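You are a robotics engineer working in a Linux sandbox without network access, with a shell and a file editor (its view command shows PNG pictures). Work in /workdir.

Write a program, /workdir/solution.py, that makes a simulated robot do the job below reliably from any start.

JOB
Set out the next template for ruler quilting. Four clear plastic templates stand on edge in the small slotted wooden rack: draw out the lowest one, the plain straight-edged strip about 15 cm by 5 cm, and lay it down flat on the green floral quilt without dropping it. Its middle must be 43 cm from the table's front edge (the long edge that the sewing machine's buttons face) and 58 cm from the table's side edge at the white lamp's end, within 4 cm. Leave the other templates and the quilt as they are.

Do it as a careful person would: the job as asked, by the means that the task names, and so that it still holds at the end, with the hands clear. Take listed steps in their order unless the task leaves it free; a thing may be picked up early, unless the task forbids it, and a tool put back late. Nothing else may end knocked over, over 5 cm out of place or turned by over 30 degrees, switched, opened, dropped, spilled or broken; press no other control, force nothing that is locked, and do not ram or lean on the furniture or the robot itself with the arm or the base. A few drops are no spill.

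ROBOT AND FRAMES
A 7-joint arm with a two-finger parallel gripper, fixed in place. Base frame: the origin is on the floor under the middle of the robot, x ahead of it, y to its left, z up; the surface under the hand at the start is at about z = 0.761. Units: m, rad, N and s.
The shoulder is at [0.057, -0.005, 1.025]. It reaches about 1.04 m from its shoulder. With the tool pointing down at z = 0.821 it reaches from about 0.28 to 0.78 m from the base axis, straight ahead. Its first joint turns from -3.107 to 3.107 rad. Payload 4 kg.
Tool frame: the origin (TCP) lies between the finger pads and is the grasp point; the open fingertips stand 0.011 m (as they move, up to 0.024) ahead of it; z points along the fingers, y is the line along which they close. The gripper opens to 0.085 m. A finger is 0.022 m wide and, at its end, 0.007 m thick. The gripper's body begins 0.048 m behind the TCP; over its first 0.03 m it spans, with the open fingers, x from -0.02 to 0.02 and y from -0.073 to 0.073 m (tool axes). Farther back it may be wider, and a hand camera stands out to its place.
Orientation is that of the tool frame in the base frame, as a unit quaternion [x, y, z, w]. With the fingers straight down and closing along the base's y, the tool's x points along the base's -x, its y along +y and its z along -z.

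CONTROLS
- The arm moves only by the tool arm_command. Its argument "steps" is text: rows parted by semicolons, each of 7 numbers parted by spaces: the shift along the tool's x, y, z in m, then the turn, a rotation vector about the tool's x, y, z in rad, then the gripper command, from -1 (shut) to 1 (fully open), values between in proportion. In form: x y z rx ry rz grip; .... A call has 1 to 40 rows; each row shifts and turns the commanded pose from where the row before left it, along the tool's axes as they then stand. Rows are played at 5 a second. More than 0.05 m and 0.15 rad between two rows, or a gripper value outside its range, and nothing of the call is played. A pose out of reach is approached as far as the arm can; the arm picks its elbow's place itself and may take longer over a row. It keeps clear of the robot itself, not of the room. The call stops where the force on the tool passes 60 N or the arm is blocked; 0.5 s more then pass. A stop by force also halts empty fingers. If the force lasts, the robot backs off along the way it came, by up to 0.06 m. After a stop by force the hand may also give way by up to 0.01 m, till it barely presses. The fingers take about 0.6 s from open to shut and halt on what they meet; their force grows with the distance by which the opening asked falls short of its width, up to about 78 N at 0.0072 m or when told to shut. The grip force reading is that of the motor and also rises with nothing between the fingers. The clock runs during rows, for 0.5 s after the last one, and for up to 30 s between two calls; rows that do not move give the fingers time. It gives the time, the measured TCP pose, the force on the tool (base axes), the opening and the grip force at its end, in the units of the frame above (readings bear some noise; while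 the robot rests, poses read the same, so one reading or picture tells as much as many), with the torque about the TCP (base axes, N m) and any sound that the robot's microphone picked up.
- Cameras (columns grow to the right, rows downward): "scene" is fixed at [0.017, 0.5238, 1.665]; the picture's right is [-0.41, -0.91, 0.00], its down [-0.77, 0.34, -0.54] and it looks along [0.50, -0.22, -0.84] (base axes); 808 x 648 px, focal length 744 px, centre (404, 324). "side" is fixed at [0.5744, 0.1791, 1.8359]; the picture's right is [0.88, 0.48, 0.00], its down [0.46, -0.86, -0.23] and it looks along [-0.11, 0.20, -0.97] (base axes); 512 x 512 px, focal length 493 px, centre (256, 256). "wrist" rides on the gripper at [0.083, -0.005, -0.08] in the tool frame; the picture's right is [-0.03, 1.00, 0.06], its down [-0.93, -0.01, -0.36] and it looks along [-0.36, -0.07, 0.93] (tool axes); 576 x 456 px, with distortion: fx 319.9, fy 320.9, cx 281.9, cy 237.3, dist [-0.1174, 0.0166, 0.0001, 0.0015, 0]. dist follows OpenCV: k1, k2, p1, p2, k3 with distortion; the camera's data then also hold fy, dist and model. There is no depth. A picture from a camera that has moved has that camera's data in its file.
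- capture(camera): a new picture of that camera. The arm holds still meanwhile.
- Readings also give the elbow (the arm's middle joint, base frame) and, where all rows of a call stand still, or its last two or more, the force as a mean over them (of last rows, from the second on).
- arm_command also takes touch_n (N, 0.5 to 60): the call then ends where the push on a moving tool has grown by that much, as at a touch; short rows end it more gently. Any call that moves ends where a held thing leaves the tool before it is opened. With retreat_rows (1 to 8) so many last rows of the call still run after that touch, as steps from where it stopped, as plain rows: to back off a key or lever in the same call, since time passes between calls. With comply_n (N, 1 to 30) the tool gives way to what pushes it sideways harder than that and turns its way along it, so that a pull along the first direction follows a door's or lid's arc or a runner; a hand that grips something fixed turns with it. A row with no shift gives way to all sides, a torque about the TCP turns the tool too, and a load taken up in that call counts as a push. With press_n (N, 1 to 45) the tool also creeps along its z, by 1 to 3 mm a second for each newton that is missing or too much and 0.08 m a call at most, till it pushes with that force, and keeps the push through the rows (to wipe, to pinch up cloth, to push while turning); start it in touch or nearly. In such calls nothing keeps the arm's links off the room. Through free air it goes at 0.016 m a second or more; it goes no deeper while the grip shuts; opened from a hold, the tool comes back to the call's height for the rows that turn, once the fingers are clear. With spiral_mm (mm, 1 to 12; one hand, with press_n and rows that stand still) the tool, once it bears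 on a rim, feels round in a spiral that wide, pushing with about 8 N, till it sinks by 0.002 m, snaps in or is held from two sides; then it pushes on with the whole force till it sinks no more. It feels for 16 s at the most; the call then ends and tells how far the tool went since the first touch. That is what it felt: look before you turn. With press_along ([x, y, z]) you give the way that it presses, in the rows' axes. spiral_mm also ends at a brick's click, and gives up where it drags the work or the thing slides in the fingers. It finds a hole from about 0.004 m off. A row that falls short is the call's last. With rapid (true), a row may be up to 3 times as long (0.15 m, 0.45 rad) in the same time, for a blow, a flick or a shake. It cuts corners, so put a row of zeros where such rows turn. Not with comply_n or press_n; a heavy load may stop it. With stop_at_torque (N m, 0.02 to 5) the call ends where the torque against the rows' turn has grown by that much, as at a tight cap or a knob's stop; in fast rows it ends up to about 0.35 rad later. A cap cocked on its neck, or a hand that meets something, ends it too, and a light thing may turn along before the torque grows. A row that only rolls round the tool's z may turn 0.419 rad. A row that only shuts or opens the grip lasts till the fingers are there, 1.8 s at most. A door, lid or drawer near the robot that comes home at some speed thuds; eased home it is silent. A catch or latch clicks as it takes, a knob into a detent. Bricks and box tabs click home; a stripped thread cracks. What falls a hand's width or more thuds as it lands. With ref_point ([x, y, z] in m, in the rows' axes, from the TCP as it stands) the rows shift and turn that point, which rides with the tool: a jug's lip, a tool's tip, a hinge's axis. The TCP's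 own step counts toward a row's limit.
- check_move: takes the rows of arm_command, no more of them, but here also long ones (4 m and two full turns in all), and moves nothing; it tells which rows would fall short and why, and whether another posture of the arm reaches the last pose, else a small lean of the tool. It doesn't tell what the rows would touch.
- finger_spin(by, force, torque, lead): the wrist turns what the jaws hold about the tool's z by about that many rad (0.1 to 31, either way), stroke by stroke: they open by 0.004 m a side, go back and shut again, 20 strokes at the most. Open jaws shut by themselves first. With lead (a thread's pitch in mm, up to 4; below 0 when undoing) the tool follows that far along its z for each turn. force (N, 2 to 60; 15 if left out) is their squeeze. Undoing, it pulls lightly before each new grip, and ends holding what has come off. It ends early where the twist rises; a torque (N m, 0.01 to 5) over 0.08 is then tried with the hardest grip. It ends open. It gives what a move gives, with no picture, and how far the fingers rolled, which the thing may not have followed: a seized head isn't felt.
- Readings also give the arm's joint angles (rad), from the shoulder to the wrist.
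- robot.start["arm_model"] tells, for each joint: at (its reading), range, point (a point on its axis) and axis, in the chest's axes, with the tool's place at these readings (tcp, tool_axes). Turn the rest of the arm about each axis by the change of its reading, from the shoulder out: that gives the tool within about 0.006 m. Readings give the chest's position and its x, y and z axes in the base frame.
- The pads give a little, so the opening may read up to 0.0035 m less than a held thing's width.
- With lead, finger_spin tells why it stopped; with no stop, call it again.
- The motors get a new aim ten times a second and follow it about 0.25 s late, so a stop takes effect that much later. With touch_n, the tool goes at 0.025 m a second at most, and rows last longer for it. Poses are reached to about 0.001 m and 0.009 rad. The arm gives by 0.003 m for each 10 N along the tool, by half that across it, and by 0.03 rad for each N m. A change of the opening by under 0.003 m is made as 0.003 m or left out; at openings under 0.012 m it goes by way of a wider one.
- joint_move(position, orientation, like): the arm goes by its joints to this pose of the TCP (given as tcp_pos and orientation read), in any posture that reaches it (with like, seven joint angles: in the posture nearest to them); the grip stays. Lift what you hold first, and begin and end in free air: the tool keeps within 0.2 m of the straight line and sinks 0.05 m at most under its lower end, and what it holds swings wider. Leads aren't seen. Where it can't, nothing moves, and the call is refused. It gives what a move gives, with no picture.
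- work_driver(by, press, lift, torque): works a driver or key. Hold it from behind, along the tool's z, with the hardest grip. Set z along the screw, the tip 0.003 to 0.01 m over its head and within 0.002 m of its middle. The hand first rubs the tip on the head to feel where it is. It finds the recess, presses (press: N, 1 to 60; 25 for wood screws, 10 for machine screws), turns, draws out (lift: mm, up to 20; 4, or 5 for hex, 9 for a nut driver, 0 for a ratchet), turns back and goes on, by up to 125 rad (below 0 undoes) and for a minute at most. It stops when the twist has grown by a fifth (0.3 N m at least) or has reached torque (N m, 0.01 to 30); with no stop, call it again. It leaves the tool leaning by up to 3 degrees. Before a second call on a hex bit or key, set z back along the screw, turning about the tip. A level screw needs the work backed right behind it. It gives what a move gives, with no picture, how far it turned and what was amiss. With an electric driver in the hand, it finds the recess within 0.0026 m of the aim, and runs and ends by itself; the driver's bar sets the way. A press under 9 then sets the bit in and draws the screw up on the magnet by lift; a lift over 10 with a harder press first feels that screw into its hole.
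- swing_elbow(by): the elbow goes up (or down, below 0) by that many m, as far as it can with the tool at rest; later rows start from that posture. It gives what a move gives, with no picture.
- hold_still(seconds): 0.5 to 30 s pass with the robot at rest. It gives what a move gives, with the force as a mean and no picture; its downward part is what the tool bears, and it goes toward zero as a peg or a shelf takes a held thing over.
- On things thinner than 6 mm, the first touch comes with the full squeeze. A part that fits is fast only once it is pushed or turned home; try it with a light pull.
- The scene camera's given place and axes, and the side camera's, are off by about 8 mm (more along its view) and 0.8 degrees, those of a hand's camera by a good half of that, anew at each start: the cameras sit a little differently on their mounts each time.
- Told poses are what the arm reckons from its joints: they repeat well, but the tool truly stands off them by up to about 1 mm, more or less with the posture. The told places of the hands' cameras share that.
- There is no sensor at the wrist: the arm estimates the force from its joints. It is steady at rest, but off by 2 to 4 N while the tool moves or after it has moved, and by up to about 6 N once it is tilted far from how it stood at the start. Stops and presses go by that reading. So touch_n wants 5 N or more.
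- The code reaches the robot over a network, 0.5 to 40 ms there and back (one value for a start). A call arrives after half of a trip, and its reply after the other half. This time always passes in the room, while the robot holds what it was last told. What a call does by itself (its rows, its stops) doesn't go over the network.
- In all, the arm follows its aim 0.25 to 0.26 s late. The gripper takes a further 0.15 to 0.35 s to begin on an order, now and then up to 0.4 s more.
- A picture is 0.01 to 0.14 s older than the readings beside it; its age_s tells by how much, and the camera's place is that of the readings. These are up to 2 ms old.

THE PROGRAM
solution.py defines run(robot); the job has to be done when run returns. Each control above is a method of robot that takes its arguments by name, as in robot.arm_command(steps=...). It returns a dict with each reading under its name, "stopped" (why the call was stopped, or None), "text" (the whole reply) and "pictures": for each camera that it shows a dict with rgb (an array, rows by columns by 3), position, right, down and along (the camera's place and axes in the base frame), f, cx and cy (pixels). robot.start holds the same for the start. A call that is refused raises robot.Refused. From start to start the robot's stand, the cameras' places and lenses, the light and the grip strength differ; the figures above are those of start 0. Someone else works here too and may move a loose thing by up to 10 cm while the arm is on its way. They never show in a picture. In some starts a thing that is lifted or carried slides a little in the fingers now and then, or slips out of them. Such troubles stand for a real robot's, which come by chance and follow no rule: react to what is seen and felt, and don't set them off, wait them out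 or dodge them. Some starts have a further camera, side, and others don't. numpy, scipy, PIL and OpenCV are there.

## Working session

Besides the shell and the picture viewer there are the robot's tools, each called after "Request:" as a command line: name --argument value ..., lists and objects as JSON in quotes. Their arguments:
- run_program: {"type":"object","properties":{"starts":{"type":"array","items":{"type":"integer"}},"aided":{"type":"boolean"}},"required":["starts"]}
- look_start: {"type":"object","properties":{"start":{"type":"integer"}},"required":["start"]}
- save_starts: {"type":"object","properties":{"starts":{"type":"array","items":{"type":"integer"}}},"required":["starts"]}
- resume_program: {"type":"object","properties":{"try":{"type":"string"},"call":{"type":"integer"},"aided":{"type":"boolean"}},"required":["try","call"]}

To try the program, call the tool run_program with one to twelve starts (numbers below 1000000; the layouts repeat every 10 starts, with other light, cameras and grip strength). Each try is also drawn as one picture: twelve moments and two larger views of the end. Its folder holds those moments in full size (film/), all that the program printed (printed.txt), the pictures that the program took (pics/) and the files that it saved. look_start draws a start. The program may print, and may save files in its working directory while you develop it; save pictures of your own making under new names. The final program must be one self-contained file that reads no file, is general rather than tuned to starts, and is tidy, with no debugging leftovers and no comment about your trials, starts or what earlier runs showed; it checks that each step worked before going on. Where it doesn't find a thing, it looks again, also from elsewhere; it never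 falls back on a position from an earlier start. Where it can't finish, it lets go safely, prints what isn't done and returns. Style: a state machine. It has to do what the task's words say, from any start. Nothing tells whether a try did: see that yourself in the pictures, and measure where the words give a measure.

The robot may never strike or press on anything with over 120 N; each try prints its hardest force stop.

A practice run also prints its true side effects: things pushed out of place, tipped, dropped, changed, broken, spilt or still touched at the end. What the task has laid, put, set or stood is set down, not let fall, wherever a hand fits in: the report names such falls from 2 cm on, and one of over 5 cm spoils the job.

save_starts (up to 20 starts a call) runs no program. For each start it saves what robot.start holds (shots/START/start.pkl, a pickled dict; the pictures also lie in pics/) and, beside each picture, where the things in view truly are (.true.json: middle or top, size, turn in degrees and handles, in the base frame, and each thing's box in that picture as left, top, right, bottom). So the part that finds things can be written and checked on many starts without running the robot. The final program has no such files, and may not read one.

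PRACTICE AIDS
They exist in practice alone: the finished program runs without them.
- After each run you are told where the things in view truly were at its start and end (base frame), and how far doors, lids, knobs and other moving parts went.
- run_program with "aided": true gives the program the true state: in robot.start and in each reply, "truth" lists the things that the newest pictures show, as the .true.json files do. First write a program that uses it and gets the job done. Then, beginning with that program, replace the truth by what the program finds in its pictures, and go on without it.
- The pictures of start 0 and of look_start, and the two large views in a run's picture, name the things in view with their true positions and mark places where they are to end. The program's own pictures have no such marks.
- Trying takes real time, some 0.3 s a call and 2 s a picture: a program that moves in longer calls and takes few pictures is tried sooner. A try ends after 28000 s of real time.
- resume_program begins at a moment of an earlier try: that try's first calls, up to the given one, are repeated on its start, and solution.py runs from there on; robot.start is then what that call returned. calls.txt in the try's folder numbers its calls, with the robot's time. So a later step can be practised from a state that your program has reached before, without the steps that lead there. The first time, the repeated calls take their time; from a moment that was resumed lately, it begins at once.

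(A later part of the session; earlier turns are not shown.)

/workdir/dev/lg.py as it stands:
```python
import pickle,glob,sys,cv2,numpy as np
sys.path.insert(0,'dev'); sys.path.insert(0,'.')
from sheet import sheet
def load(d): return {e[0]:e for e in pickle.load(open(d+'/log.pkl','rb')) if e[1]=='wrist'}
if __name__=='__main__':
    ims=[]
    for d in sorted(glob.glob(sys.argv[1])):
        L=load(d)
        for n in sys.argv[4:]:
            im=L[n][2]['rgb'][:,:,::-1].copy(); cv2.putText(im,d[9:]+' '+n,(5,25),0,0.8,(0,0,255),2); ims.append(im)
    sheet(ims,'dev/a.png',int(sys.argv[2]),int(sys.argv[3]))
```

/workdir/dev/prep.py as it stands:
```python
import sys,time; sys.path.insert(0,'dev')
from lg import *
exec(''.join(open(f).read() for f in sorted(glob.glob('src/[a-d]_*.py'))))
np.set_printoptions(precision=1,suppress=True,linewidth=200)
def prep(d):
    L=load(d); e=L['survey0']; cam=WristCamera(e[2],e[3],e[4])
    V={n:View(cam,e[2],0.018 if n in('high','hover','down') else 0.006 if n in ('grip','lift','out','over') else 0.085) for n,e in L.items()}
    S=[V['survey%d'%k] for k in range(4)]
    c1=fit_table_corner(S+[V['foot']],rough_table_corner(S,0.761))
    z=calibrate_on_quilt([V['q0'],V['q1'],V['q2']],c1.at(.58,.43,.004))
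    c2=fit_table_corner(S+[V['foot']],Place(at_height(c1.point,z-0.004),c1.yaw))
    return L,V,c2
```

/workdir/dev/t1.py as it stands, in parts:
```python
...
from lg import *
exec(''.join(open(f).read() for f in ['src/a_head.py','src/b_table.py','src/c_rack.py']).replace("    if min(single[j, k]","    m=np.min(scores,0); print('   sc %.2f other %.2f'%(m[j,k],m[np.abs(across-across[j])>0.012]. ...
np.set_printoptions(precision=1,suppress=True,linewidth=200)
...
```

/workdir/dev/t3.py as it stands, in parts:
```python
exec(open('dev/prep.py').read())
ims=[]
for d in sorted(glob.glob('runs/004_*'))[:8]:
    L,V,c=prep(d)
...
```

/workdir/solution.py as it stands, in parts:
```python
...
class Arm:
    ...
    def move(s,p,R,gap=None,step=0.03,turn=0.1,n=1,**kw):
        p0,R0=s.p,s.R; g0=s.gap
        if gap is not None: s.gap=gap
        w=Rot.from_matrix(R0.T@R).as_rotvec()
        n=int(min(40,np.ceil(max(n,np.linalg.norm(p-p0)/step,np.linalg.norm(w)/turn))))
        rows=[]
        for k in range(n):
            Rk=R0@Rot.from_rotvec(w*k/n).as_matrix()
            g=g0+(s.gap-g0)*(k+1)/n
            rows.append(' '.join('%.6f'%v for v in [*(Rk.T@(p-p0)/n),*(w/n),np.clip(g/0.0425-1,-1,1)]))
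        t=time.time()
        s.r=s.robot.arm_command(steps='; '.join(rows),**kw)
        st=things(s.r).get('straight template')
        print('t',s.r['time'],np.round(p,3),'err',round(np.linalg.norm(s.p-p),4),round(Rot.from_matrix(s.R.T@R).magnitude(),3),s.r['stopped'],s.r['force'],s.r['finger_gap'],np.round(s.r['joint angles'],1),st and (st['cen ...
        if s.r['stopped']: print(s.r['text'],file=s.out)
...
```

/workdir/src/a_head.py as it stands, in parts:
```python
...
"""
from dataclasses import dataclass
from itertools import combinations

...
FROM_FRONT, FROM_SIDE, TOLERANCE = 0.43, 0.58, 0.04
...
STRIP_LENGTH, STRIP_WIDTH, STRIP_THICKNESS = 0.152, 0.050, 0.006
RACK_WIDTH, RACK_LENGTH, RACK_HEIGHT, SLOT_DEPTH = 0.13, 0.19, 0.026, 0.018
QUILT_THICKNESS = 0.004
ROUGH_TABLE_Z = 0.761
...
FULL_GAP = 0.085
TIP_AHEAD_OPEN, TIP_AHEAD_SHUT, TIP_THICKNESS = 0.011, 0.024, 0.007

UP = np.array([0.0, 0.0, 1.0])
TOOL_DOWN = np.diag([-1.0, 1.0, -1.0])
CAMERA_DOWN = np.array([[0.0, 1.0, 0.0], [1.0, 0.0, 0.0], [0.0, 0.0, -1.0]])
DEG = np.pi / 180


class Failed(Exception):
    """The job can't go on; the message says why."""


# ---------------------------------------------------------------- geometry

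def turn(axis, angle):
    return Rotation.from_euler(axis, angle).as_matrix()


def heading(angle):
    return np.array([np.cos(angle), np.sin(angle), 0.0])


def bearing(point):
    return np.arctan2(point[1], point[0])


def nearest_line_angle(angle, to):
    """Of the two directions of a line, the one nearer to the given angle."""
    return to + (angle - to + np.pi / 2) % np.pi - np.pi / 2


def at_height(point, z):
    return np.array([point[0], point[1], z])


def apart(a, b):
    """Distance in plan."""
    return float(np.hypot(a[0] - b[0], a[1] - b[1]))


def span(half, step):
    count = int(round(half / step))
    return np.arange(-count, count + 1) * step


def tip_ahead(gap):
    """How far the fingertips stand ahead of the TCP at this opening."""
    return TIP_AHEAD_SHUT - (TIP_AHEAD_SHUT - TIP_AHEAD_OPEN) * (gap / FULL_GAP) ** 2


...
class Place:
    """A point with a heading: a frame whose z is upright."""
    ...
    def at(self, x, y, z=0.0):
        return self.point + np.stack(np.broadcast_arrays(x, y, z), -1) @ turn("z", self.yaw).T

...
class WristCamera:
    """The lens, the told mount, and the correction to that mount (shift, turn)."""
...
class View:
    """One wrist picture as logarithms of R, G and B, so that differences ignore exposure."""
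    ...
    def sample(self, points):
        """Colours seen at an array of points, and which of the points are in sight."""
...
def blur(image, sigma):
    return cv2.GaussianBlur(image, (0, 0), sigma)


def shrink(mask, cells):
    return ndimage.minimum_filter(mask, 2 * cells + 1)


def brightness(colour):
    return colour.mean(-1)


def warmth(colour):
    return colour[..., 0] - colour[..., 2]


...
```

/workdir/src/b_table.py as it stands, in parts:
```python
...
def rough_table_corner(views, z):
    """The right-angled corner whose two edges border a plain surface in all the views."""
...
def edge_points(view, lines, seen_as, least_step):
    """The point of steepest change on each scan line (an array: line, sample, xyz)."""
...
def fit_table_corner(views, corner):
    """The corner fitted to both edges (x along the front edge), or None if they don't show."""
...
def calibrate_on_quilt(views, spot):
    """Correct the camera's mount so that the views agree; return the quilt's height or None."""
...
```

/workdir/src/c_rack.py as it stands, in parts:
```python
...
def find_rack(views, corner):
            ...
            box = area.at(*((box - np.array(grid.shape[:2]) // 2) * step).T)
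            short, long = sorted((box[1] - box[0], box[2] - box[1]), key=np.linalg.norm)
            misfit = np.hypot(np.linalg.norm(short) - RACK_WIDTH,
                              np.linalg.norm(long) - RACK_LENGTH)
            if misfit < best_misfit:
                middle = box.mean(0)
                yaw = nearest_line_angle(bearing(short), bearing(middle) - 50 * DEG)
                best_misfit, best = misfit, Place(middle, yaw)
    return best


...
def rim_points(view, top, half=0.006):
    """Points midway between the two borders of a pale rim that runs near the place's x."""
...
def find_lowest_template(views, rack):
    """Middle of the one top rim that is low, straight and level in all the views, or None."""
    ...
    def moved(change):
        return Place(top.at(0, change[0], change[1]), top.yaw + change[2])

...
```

View /workdir/dev/a.png

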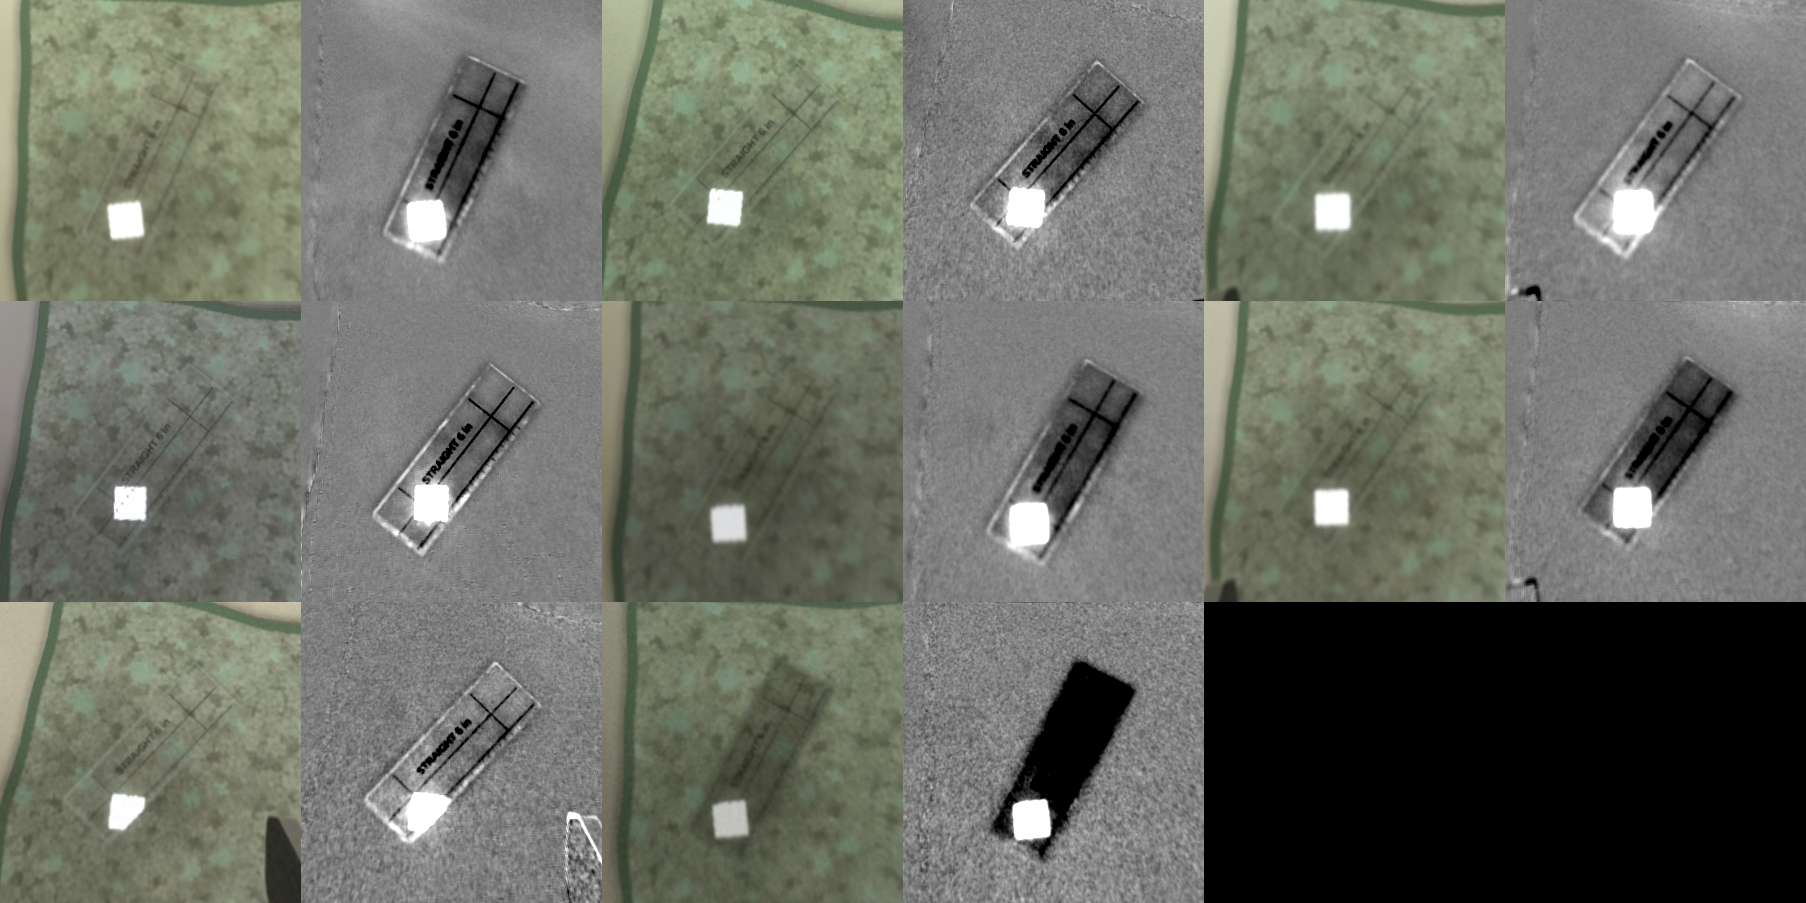

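```bash
cd /workdir; python3 - <<'E'
s=open('src/a_head.py').read()
s=s.replace("TIP_AHEAD_OPEN, TIP_AHEAD_SHUT, TIP_THICKNESS = 0.011, 0.024, 0.007\n","""TIP_AHEAD_OPEN, TIP_AHEAD_SHUT = 0.011, 0.024
TIP_WIDTH, TIP_THICKNESS = 0.022, 0.007
""").replace("(gap / FULL_GAP) ** 2","(gap / FULL_GAP) ** 2.8")
s=s.replace("from dataclasses import dataclass\n","from collections import Counter\nfrom dataclasses import dataclass\nfrom enum import Enum\n")
s=s.replace("DEG = np.pi / 180\n","""DEG = np.pi / 180

# Handling (m, rad, N).
SLOT_GAP = 0.018      # opening that lets a finger in between two templates
PINCH_DEPTH = 0.020   # fingertips below the strip's top rim
OVER_TEMPLATES = 0.08  # height over that rim which clears the taller templates
CARRY_HEIGHT = 0.03
LAY_LEAN, LAY_GAP = 45 * DEG, 0.028
FLAT_LEAN, FLAT_GAP = 25 * DEG, 0.072
TOUCH = 6.0
ATTEMPTS = 4
""")
s=s.replace('''says why."""
''','''says why."""


class Slipped(Exception):
    """The strip is no longer between the fingers."""
''')
open('src/a_head.py','w').write(s)
E
cat > src/d_flat.py <<'E'
def strip_in_place(view, rack, top):
    """The strip's rim as a close view shows it, or None if it or the rack has been moved."""
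    across, end = span(0.016, 0.001)[None, :], np.sign(rack.local(top.point)[1])
    borders = (rack.at(across - RACK_WIDTH / 2, end * (0.06 + span(0.03, 0.002)[:, None])),
               rack.at(span(0.055, 0.002)[:, None], across + end * RACK_LENGTH / 2))
    for axis, (lines, size) in enumerate(zip(borders, (RACK_WIDTH, RACK_LENGTH))):
        points = rack.local(edge_points(view, lines, warmth, 0.08))
        if len(points) < 5 or np.median(np.abs(np.abs(points[:, axis]) - size / 2)) > 0.007:
            return None
    offsets = top.local(rim_points(view, top))[:, 1]
    if len(offsets) < 3 or np.median(np.abs(offsets)) > 0.004:
        return None
    return Place(top.at(0, np.median(offsets)), top.yaw)


# ---------------------------------------------------------------- lying strip

def changes(before, after, grid):
    """Where two views from one pose differ by more than grain and shading; and what both see."""
    (old, old_seen), (new, new_seen) = before.sample(grid), after.sample(grid)
    seen = shrink(old_seen & new_seen, 4)
    seen &= np.linalg.norm(grid - after.pose()[0], axis=-1) < 0.48
    if not seen.any():
        return seen, seen
    old, new = blur(brightness(old), 1.0), blur(brightness(new), 1.0)
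    change = (new - old - np.median((new - old)[seen])) * seen
    shading = ndimage.median_filter(change[::6, ::6], 23)
    change -= cv2.resize(shading, change.shape[::-1])
    slack = 0.5 * np.hypot(*np.gradient(old))
    changed = np.zeros_like(seen)
    for size, least in ((np.abs(change), 0.06), (np.abs(change - blur(change, 3)), 0.01)):
        changed |= size - slack > max(least, 5.5 * np.median(size[seen]))
    return changed & seen, seen


def find_lying_strip(pairs, area, half_length):
    """The strip-sized patch that is new in pairs of views (before, after), or None."""
    step = 0.002
    grid = area.grid(half_length, 0.2, step / 2)
    disc = cv2.getStructuringElement(cv2.MORPH_ELLIPSE, (25, 25))
    votes, count = np.zeros((2, *grid.shape[:2]), np.float32)
    for before, after in pairs:
        changed, seen = changes(before, after, grid)
        votes += seen * cv2.morphologyEx(changed.astype(np.uint8), cv2.MORPH_CLOSE, disc)
        count += seen
    filled = blur(votes / np.maximum(count, 1), 2.0)[::2, ::2]
    cells = Place(np.zeros(3)).grid(0.1, 0.1, step)
    best_score, best = 0.5, None
    for yaw in np.arange(0, 180, 2) * DEG:
        local = np.abs(Place(np.zeros(3), yaw).local(cells)[..., :2])
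        outside = (local - [STRIP_LENGTH / 2, STRIP_WIDTH / 2]).max(-1)
        body, ring = outside < 0, (outside >= 0) & (outside < 0.012)
        kernel = (body / body.sum() - ring / ring.sum()).astype(np.float32)
        score = cv2.filter2D(filled, -1, kernel, borderType=cv2.BORDER_CONSTANT)
        i, j = np.unravel_index(score.argmax(), score.shape)
        if score[i, j] > best_score:
            best_score, best = score[i, j], Place(grid[2 * i, 2 * j], area.yaw + yaw)
    return best


E
cat > src/e_arm.py <<'E'
# ---------------------------------------------------------------- arm

class Arm:
    """Straight, eased moves in the base frame, and pictures from chosen places."""

    def __init__(self, robot):
        self.robot = robot
        self.reading = robot.start
        self.asked_gap = FULL_GAP
        self.held_width = None
        picture = robot.start["pictures"].get("wrist") or self.picture()
        self.camera = WristCamera(picture, self.tcp, self.axes)

    @property
    def tcp(self):
        return np.array(self.reading["tcp_pos"], float)

    @property
    def axes(self):
        return Rotation.from_quat(self.reading["orientation"]).as_matrix()

    @property
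    def gap(self):
        return self.reading["finger_gap"]

    def holds(self, width):
        return abs(self.gap - width) < 0.004 + 0.04 * width

    def check_hold(self):
        if self.held_width and not self.holds(self.held_width):
            self.held_width = None
            raise Slipped

    def rest(self, seconds=0.5):
        self.reading = self.robot.hold_still(seconds=seconds)
        self.check_hold()

    def move(self, tcp, axes=None, gap=None, speed=0.13, seconds=0.4, **options):
        """One call towards a pose; tells whether it ran to its end."""
        start, old_gap = self.axes, self.asked_gap
        shift = tcp - self.tcp
        spin = np.zeros(3) if axes is None else Rotation.from_matrix(start.T @ axes).as_rotvec()
        self.asked_gap = old_gap if gap is None else gap
        seconds = max(seconds, np.linalg.norm(shift) / speed, np.linalg.norm(spin) / 0.45)
        count = min(40, int(np.ceil(5 * seconds)))
        parts = (1 - np.cos(np.linspace(0, np.pi, count + 1))) / 2
        rows = []
        for done, due in zip(parts, parts[1:]):
            now = start @ Rotation.from_rotvec(spin * done).as_matrix()
            grip = 2 * (old_gap + (self.asked_gap - old_gap) * due) / FULL_GAP - 1
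            row = [*(now.T @ shift * (due - done)), *(spin * (due - done)), np.clip(grip, -1, 1)]
            rows.append(" ".join(f"{value:.6f}" for value in row))
        self.reading = self.robot.arm_command(steps="; ".join(rows), **options)
        stopped = self.reading["stopped"]
        if stopped:
            self.rest()
        self.check_hold()
        return not stopped

    def reach(self, tcp, axes=None, **options):
        """Move to a pose through free air and make sure that the tool is there."""
        axes = self.axes if axes is None else axes
        for _ in range(3):
            if not self.move(tcp, axes, **options) and "touch_n" not in options:
                raise Failed("the arm was stopped on its way")
            twist = Rotation.from_matrix(self.axes.T @ axes).magnitude()
            if np.linalg.norm(self.tcp - tcp) < 0.003 and twist < 0.02:
                return
        raise Failed("the arm can't get to the pose that it needs")

    def feel_down(self, tcp, expected_z=-np.inf):
        """Go down towards a point; tells whether something was touched on the way.

        The force reading drifts, so a touch above the expected height must be felt twice.
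        """
        last_z = np.inf
        while not self.move(tcp, speed=0.015, touch_n=TOUCH):
            if self.tcp[2] < expected_z + 0.003 or last_z - self.tcp[2] < 0.003:
                return True
            last_z = self.tcp[2]
        return False

    def rise_to(self, z):
        if self.tcp[2] < z:
            self.move(at_height(self.tcp, z), speed=0.06)

    def grip(self, width):
        """Shut the fingers; tells whether they hold something of this width."""
        self.move(self.tcp, gap=0.0, seconds=1.2)
        self.rest()
        self.held_width = width if self.holds(width) else None
        return self.held_width is not None

    def release(self, gap, shift=np.zeros(3)):
        self.held_width = None
        self.asked_gap = self.gap
        self.move(self.tcp + shift, gap=gap, seconds=1.2)

    def picture(self):
        return self.robot.capture(camera="wrist")["pictures"]["wrist"]

    def view(self):
        self.rest()
        return View(self.camera, self.picture(), self.gap)

    def viewpoint(self, eye, target, yaw):
        """Tool pose that puts the camera at eye, facing target, the picture's down along yaw."""
        along = (target - eye) / np.linalg.norm(target - eye)
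        right = np.cross(heading(yaw), along)
        right /= np.linalg.norm(right)
        axes = np.array([right, np.cross(along, right), along]).T @ self.camera.axes.T
        return eye - axes @ self.camera.offset, axes

    def view_from(self, pose):
        if not self.move(*pose, gap=FULL_GAP):
            raise Failed("the arm was stopped on its way to a viewpoint")
        return self.view()

    def look(self, eye, target, yaw):
        return self.view_from(self.viewpoint(eye, target, yaw))

    def unwind(self, tcp, axes):
        """Go to a pose with the elbow up and the wrist far from its limits, if that can be."""
        try:
            self.reading = self.robot.joint_move(
                position=tcp.tolist(), orientation=Rotation.from_matrix(axes).as_quat().tolist(),
                like=[float(bearing(tcp)), 0.3, 0.0, 1.4, 0.0, 1.6, 1.57])
        except self.robot.Refused:
            self.move(tcp, axes)


E
cat > src/f_job.py <<'E'
# ---------------------------------------------------------------- state machine

class State(Enum):
    """Each state is run by the method of Job that bears its name."""
    FIND_TABLE = "find the table's edges"
    MEASURE_QUILT = "measure the quilt at the goal"
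    FIND_RACK = "find the rack"
    FIND_STRIP = "find the straight template in the rack"
    PINCH = "take hold of the template in the rack"
    DRAW = "draw the template out"
    LAY = "lay the template down"
    CHECK = "get the template to lie at the goal"
    SEARCH = "find the template again"
    PICK_UP = "pick up the lying template"
    PUT_DOWN = "put the template down at the goal"
    DONE = "done"


class Job:
    def __init__(self, robot):
        self.robot = robot
        self.arm = Arm(robot)
        self.visits = Counter()
        self.survey = []        # wide views of the table
        self.corner = None      # of the front and side edges, x along the front edge
        self.rack = None
        self.top = None         # middle of the standing strip's top rim
        self.lying = None       # middle of the lying strip
        self.grip_offset = 0.0  # of a grip across the lying strip, from its middle
        self.bare_goal = []     # (pose, view) of the goal without the strip
        self.bare_way = []      # the same along the way from the rack to the goal

    @property
    def goal(self):
        return self.corner.at(FROM_SIDE, FROM_FRONT, QUILT_THICKNESS)

    @property
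    def rack_exit(self):
        """A point off that end of the rack which faces the goal."""
        side = np.sign(self.rack.local(self.goal)[1])
        return self.rack.at(0, side * (RACK_LENGTH / 2 + 0.05))

    def run(self):
        state = State.FIND_TABLE
        while state is not State.DONE:
            attempt = self.visits[state]
            self.visits[state] += 1
            try:
                if attempt >= ATTEMPTS:
                    raise Failed(f"{attempt} attempts failed")
                state = getattr(self, state.name.lower())(attempt)
            except Slipped:
                print("The template slipped out of the fingers.")
                state = State.SEARCH
            except (Failed, self.robot.Refused) as why:
                self.let_go()
                print(f"Not done: the template is not set out. Could not {state.value}: {why}.")
                return

    def find_table(self, attempt):
        """Look round in a fan for the table's corner, then along the front edge."""
        self.survey = self.look_round(attempt)
        rough = rough_table_corner(self.survey, ROUGH_TABLE_Z)
        for distance in (0.3, FROM_SIDE):
            target = rough.at(distance, 0)
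            eye = at_height(0.65 * target, ROUGH_TABLE_Z + 0.34)
            if 0.25 < apart(eye, np.zeros(3)) < 0.65 and bearing(eye) < 0:
                self.survey.append(self.arm.look(eye, target, bearing(target) - 10 * DEG))
        self.corner = fit_table_corner(self.survey, rough)
        return State.MEASURE_QUILT if self.corner else State.FIND_TABLE

    def measure_quilt(self, attempt):
        """See the goal from three sides, for its height and the camera's true mount."""
        spot = Place(self.goal, bearing(self.goal))
        height = 0.25 - 0.02 * attempt
        self.bare_goal = []
        for x, y, yaw in ((-0.15, 0.0, -90), (-0.19, 0.09, -40), (-0.18, -0.02, 5)):
            pose = self.arm.viewpoint(spot.at(x, y, height), spot.point, spot.yaw + yaw * DEG)
            self.bare_goal.append((pose, self.arm.view_from(pose)))
        z = calibrate_on_quilt([view for _, view in self.bare_goal], spot.point)
        if z is None:
            return State.FIND_TABLE
        level = Place(at_height(self.corner.point, z - QUILT_THICKNESS), self.corner.yaw)
        self.corner = fit_table_corner(self.survey, level)
        return State.FIND_RACK if self.corner else State.FIND_TABLE

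    def find_rack(self, attempt):
        """Find the rack roughly, and note how the way between it and the goal looks."""
        self.rack = find_rack(self.look_round(attempt) if attempt else self.survey, self.corner)
        if self.rack is None:
            return State.FIND_RACK
        if not self.visits[State.DRAW]:
            self.bare_way = []
            for part in (0.3, 0.6, 0.9):
                target = self.goal + part * (self.rack_exit - self.goal)
                eye = at_height(0.8 * target, self.goal[2] + 0.31)
                pose = self.arm.viewpoint(eye, target, bearing(target))
                self.bare_way.append((pose, self.arm.view_from(pose)))
        return State.FIND_STRIP

    def find_strip(self, attempt):
        """See the rack from above and from both ends, to tell the templates' heights."""
        rough, higher = self.rack, 0.015 * attempt
        views = [self.arm.look(rough.at(-0.05, 0, 0.27 + higher), rough.at(0.02, 0), rough.yaw)]
        rack = find_rack(views, self.corner)
        if rack is None:
            return State.FIND_RACK
        self.rack = rack
        if apart(rack.point, rough.point) > 0.03:
            return State.FIND_STRIP
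        front = np.sign(rack.local(self.goal)[1])
        for eye in (rack.at(-0.09, -0.06 * front, 0.23 + higher),
                    rack.at(-0.08, 0.115 * front, 0.22 + higher)):
            views.append(self.arm.look(eye, rack.at(0.01, 0), rack.yaw))
        self.top = find_lowest_template(views, rack)
        return State.PINCH if self.top else State.FIND_STRIP

    def pinch(self, attempt):
        """Come down over the strip in stages, looking at each whether it is still there."""
        arm, clear = self.arm, self.top.at(0, 0, OVER_TEMPLATES + TIP_AHEAD_SHUT)
        arm.reach(clear, turn("z", self.top.yaw) @ TOOL_DOWN, gap=SLOT_GAP)
        for tips in (0.015, -PINCH_DEPTH):
            top = strip_in_place(arm.view(), self.rack, self.top)
            if top is None or arm.feel_down(top.at(0, 0, tips + TIP_AHEAD_SHUT)):
                break
        else:
            if strip_in_place(arm.view(), self.rack, self.top) and arm.grip(STRIP_THICKNESS):
                return State.DRAW
            arm.release(SLOT_GAP)
        arm.rise_to(clear[2])
        return State.FIND_STRIP

    def draw(self, attempt):
        """Lift the strip out of its slot, and over any template in its way, then off the rack."""
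        outermost = apart(self.top.point, self.rack_exit) < 0.105
        lift = SLOT_DEPTH + 0.015 if outermost else STRIP_WIDTH + OVER_TEMPLATES
        self.arm.reach(self.arm.tcp + lift * UP, speed=0.02, touch_n=15)
        self.arm.reach(at_height(self.rack_exit, self.arm.tcp[2]), speed=0.05)
        return State.LAY

    def lay(self, attempt):
        """Set the leaning strip's lower edge on the quilt, and let it down on the lower finger."""
        arm, goal = self.arm, self.goal
        yaw = bearing(goal) + 45 * DEG  # leaning straight outward would straighten the wrist
        axes = turn("z", yaw) @ turn("y", -LAY_LEAN) @ turn("z", -90 * DEG) @ TOOL_DOWN
        cos, sin = np.cos(LAY_LEAN), np.sin(LAY_LEAN)
        middle = goal + UP * (STRIP_WIDTH * cos + STRIP_THICKNESS * sin) / 2
        landed = middle - axes[:, 2] * (TIP_AHEAD_SHUT - PINCH_DEPTH + STRIP_WIDTH / 2)
        arm.reach(landed + CARRY_HEIGHT * UP, axes, speed=0.08)
        if not arm.feel_down(landed - 0.015 * UP, landed[2]):
            raise Failed("the quilt was not felt under the template")
        lowest = (goal[2] + 0.003 + tip_ahead(LAY_GAP) * cos + (LAY_GAP / 2 + TIP_THICKNESS) * sin)
        arm.release(LAY_GAP, UP * max(0.001, lowest - arm.tcp[2]))
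        arm.move(at_height(arm.tcp - 0.005 * heading(yaw), lowest), speed=0.012)
        arm.move(arm.tcp - 0.025 * heading(yaw), speed=0.02)
        arm.move(arm.tcp - 0.08 * axes[:, 2], speed=0.08)
        return State.CHECK

    def check(self, attempt):
        """Measure where the strip lies."""
        pose, bare = self.bare_goal[-1]
        area = Place(self.goal + UP * STRIP_THICKNESS / 2)
        self.lying = find_lying_strip([(bare, self.arm.view_from(pose))], area, 0.2)
        return self.judge() if self.lying else State.SEARCH

    def search(self, attempt):
        """Look for the strip all along its way; if it isn't there, it may be back in its slot."""
        self.arm.rise_to(self.top.point[2] + OVER_TEMPLATES + TIP_AHEAD_SHUT)
        pairs = [(bare, self.arm.view_from(pose))
                 for pose, bare in reversed(self.bare_goal + self.bare_way)]
        way = self.goal - self.rack_exit
        area = Place(at_height(self.goal - way / 2, self.goal[2]), bearing(way))
        self.lying = find_lying_strip(pairs, area, np.linalg.norm(way) / 2 + 0.18)
        return self.judge() if self.lying else State.FIND_STRIP

    def pick_up(self, attempt):
        """Take the lying strip across its width, the fingertips just off the surface."""
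        arm = self.arm
        yaw = nearest_line_angle(self.lying.yaw, bearing(self.lying.point) - 45 * DEG)
        self.grip_offset = (-0.03, 0.0, -0.055, 0.03)[attempt]
        surface = at_height(self.lying.point, self.corner.point[2])
        tcp, axes = self.flat_grip(surface, yaw, FLAT_GAP)
        above = tcp + 0.13 * UP
        arm.move(above, axes, gap=FLAT_GAP)
        arm.reach(tcp + 0.04 * UP, axes, speed=0.025, touch_n=2 * TOUCH)
        arm.feel_down(tcp - 0.008 * UP, tcp[2] + QUILT_THICKNESS)
        advance = (tip_ahead(STRIP_WIDTH) - tip_ahead(FLAT_GAP)) * np.cos(FLAT_LEAN)
        arm.move(arm.tcp + (advance + 0.002) * UP)
        if arm.grip(STRIP_WIDTH):
            arm.rise_to(arm.tcp[2] + CARRY_HEIGHT)
            return State.PUT_DOWN
        arm.release(FLAT_GAP)
        return State.SEARCH

    def put_down(self, attempt):
        """Carry the level strip to the goal and set it down."""
        arm = self.arm
        tcp, axes = self.flat_grip(self.goal, bearing(self.goal) - 15 * DEG, STRIP_WIDTH)
        arm.reach(tcp + CARRY_HEIGHT * UP, axes, speed=0.08)
        if not arm.feel_down(tcp - 0.012 * UP, tcp[2] + 0.002):
            raise Failed("the quilt was not felt under the template")
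        arm.release(FLAT_GAP, 0.001 * UP)
        arm.move(arm.tcp - 0.08 * axes[:, 2], speed=0.06)
        return State.CHECK

    def look_round(self, attempt):
        """Wide views of the table's near end; from other places at each attempt."""
        poses = []
        for degrees in (50, 22, -6, -34):
            ray = Place(ROUGH_TABLE_Z * UP, (degrees + (0, 8, -8, 4)[attempt]) * DEG)
            eye = ray.at(0.33 + 0.03 * attempt, 0, 0.43 - 0.02 * attempt)
            poses.append(self.arm.viewpoint(eye, ray.at(0.46 + 0.04 * attempt, 0), ray.yaw))
        self.arm.unwind(*poses[0])
        return [self.arm.view_from(pose) for pose in poses]

    def judge(self):
        """Done if the lying strip is well within the tolerance; else it has to be moved."""
        if apart(self.lying.point, self.goal) > 0.75 * TOLERANCE:
            return State.PICK_UP
        side, front, _ = 100 * self.corner.local(self.lying.point)
        print(f"Done: the template lies flat on the quilt, {front:.1f} cm from the front edge "
              f"and {side:.1f} cm from the side edge.")
        return State.DONE

    def flat_grip(self, surface, yaw, gap):
        """Tool pose astride a strip that lies on this point, the fingertips on the surface."""
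        axes = turn("z", yaw) @ turn("y", -FLAT_LEAN) @ TOOL_DOWN
        tips = surface + self.grip_offset * heading(yaw) + UP * TIP_WIDTH / 2 * np.sin(FLAT_LEAN)
        return tips - tip_ahead(gap) * axes[:, 2], axes

    def let_go(self):
        """Set down whatever is held, and take the hand up out of the way."""
        arm = self.arm
        with suppress(Slipped, self.robot.Refused):
            if arm.held_width:
                arm.feel_down(at_height(arm.tcp, self.corner.point[2]))
                arm.release(arm.gap + 0.012)
        with suppress(self.robot.Refused):
            arm.rise_to(ROUGH_TABLE_Z + 0.18)


def run(robot):
    Job(robot).run()
E
sed -i 's/^from collections import Counter$/from collections import Counter\nfrom contextlib import suppress/; /^CAMERA_DOWN/d' src/a_head.py
cat > dev/trace.py <<'E'


# ---- development tracing
import pickle
_log=[]; _out=open('trace.txt','w'); _state=['']
def _p(*a): print(*a,file=_out,flush=True)
def _wrap_state(name):
    f=getattr(Job,name)
    def g(self,attempt):
        _state[0]=name; _p('STATE',name,attempt,self.arm.reading['time']); return f(self,attempt)
    setattr(Job,name,g)
for _s in State:
    if _s is not State.DONE: _wrap_state(_s.name.lower())
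def _wrap_fn(name):
    f=globals()[name]
    def g(*a):
        r=f(*a); _p('  FN',name,(np.round(r.point,4),round(float(r.yaw/DEG),1)) if isinstance(r,Place) else r); return r
    globals()[name]=g
for _n in 'rough_table_corner fit_table_corner calibrate_on_quilt find_rack find_lowest_template strip_in_place find_lying_strip'.split(): _wrap_fn(_n)
_move=Arm.move; _pic=Arm.picture
def _m(self,tcp,axes=None,*a,**k):
    r=None
    try:
        r=_move(self,tcp,axes,*a,**k); return r
    finally:
        q=self.reading
        _p('  MV',q['time'],np.round(tcp,3),'err %.4f %.3f'%(np.linalg.norm(self.tcp-tcp),0 if axes is None else Rotation.from_matrix(self.axes.T@axes).magnitude()),r,q['force'],q['finger_gap'],np.round(q['joint angles'],1).tolist())
def _pc(self):
    p=_pic(self); _log.append((_state[0],p,self.tcp,self.axes,self.gap)); return p
Arm.move=_m; Arm.picture=_pc
def run(robot):
    j=Job(robot)
    try: j.run()
    finally:
        _p('END',{k.name:v for k,v in j.visits.items() if v>1},j.corner and np.round(j.goal,4))
        pickle.dump(dict(log=_log,corr=j.arm.camera.correction,**{k:(v.point,v.yaw) for k,v in vars(j).items() if isinstance(v,Place)}),open('log2.pkl','wb'))
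E
cat > dev/t4.py <<'E'
exec(open('dev/prep.py').read())
exec(open('src/d_flat.py').read().replace("    return best\n","    print('score %.2f'%best_score,end=' ')\n    return best\n").replace("best_score, best = 0.5","best_score, best = 0.0"))
for d in sorted(glob.glob('runs/004_*')):
    L,V,c=prep(d)
    r=find_rack([V['r0']],c); s=find_lowest_template([V['r0'],V['r1'],V['r2']],r)
    t=time.time()
    p=find_lying_strip([(V['q2'],V['end'])],Place(c.at(.58,.43,.007)),0.2); T=L['end'][5]['straight template']
    print(d[9:],(p.point-T['centre'])*1000,round(p.yaw/DEG-T['yaw']),'%.1f'%(time.time()-t),[strip_in_place(V[n],r,s) is not None for n in('high','hover','down')],
      sum(strip_in_place(V[n],Place(r.at(*e),r.yaw),Place(s.at(*e),s.yaw)) is not None for n in('high','hover','down') for e in ((0.015,0),(-.015,0),(.04,0),(-.04,0),(0,.04),(0,-.04),(0,.007),(0,-.007))))
E
python3 dev/t4.py; cat src/*.py dev/trace.py > solution.py; python3 -m py_compile solution.py
```

```text
score 0.74 start0 [ 3.4 -1.5  1.4] -1 0.2 [True, True, True] 1
score 0.83 start11 [ 2.9 -1.  -0.7] 0 0.2 [True, True, True] 4
score 0.64 start18 [-0.2 -1.3  0.2] 0 0.2 [True, True, True] 0
score 0.74 start2 [ 1.9 -3.2 -0.2] 1 0.2 [True, True, True] 2
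score 0.72 start3 [ 2.1 -0.2 -1.3] -2 0.2 [True, True, True] 2
score 0.83 start4 [1.6 0.7 1.2] 1 0.2 [True, True, True] 0
score 0.70 start5 [ 2.2 -1.   0.8] 0 0.2 [True, True, True] 1
score 0.80 start6 [ 0.6 -0.  -1.1] 0 0.3 [True, True, True] 2
score 0.77 start7 [-0.5 -0.4 -0.6] -1 0.3 [True, True, True] 1
score 0.72 start9 [ 4.3 -1.8 -0.7] 1 0.3 [True, True, True] 6
```

```bash
cd /workdir; cat > dev/t5.py <<'E'
exec(open('dev/prep.py').read())
for d in sorted(glob.glob('runs/004_*')):
    L,V,c=prep(d)
    r=find_rack([V['r0']],c); s=find_lowest_template([V['r0'],V['r1'],V['r2']],r)
    for n in('high','hover','down'):
      for e in ((0.015,0),(-.015,0),(.04,0),(-.04,0),(0,.04),(0,-.04),(0,.007),(0,-.007)):
        p=strip_in_place(V[n],Place(r.at(*e),r.yaw),Place(s.at(*e),s.yaw))
        if p: print(d[9:],n,e,s.local(p.point)*1000,end=' | ')
E
python3 dev/t5.py
```

```text
start0 hover (0, -0.007) [ 0. -6.  0.] | start11 high (0, 0.04) [-0.  43.5  0. ] | start11 high (0, 0.007) [-0.  8.  0.] | start11 hover (0, 0.007) [0.  7.7 0. ] | start11 down (0, 0.007) [0.  7.5 0. ] | start2 high (0, 0.04) [-0.  42.7  0. ] | start2 high (0, 0.007) [0.  7.8 0. ] | start3 high (0, -0.007) [ 0.  -6.5  0. ] | start3 hover (0, -0.007) [ 0.  -6.5  0. ] | start5 high (0, 0.04) [ 0.  43.2  0. ] | start6 high (0, 0.007) [0.  7.8 0. ] | start6 hover (0, 0.007) [0. 8. 0.] | start7 hover (0, 0.007) [-0.   7.7  0. ] | start9 high (0, 0.04) [-0.  42.2  0. ] | start9 high (0, 0.007) [0.  7.3 0. ] | start9 hover (0, 0.04) [-0.  42.8  0. ] | start9 hover (0, 0.007) [0.  7.5 0. ] | start9 down (0, 0.04) [-0. 43.  0.] | start9 down (0, 0.007) [0.  7.3 0. ] | 
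```

```bash
cd /workdir; python3 - <<'E'
s=open('src/d_flat.py').read()
i=s.index('    offsets = top.local')
s='''def wood_ends_at(view, border, half_length, tolerance):
    """Whether there is wood up to the place's x axis, and none on its +y side."""
    colour, seen = view.sample(border.grid(half_length, 0.014, 0.001))
    if seen.all(1).sum() < 8:
        return False
    profile = warmth(colour[seen.all(1)]).mean(0)
    wooden = span(0.014, 0.001)[profile >= profile.min() + 0.45 * np.ptp(profile)]
    return np.ptp(profile) > 0.12 and abs(wooden.max()) < tolerance


def strip_in_place(view, rack, top):
    """The strip's rim as a close view shows it, or None if it or the rack has been moved."""
    slot = rack.local(top.point)[1]
    side = np.sign(slot)
    near = Place(rack.at(-RACK_WIDTH / 2, slot + side * 0.02), rack.yaw + 90 * DEG)
    end = Place(rack.at(0, side * RACK_LENGTH / 2), rack.yaw + (1 - side) * 90 * DEG)
    if not (wood_ends_at(view, near, 0.01, 0.0085) and wood_ends_at(view, end, 0.055, 0.0045)):
        return None
'''+s[i:]
s=s.replace("(outside >= 0) & (outside < 0.012)","(outside >= 0.002) & (outside < 0.014)")
open('src/d_flat.py','w').write(s)
E
python3 dev/t5.py; echo; python3 dev/t4.py; cat src/*.py dev/trace.py > solution.py
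```

```text
start11 down (0, 0.007) [0.  7.5 0. ] | start18 high (0.04, 0) [40.   1.2  0. ] | start7 high (0.04, 0) [40.   0.3  0. ] | start9 high (0.04, 0) [40. -1.  0.] | start9 hover (0, 0.007) [0.  7.5 0. ] | start9 down (0, 0.007) [0.  7.3 0. ] | 
score 0.86 start0 [ 3.4 -1.5  1.4] -1 0.3 [True, True, True] 0
score 0.91 start11 [ 2.9 -1.  -0.7] 0 0.3 [True, True, True] 1
score 0.78 start18 [ 1.8 -1.3  0.2] 2 0.3 [True, True, True] 1
score 0.86 start2 [ 1.9 -3.2 -0.2] 1 0.3 [True, True, True] 0
score 0.85 start3 [ 2.1 -0.2 -1.3] -2 0.3 [True, True, True] 0
score 0.92 start4 [1.6 0.7 1.2] 1 0.3 [True, True, True] 0
score 0.79 start5 [ 2.2 -1.   0.8] 0 0.3 [True, True, True] 0
score 0.90 start6 [ 0.6 -0.  -1.1] 0 0.3 [True, True, True] 0
score 0.88 start7 [-0.5 -0.4 -0.6] -1 0.3 [True, True, True] 1
score 0.81 start9 [ 4.3 -3.8 -0.7] -1 0.3 [True, True, True] 3
```

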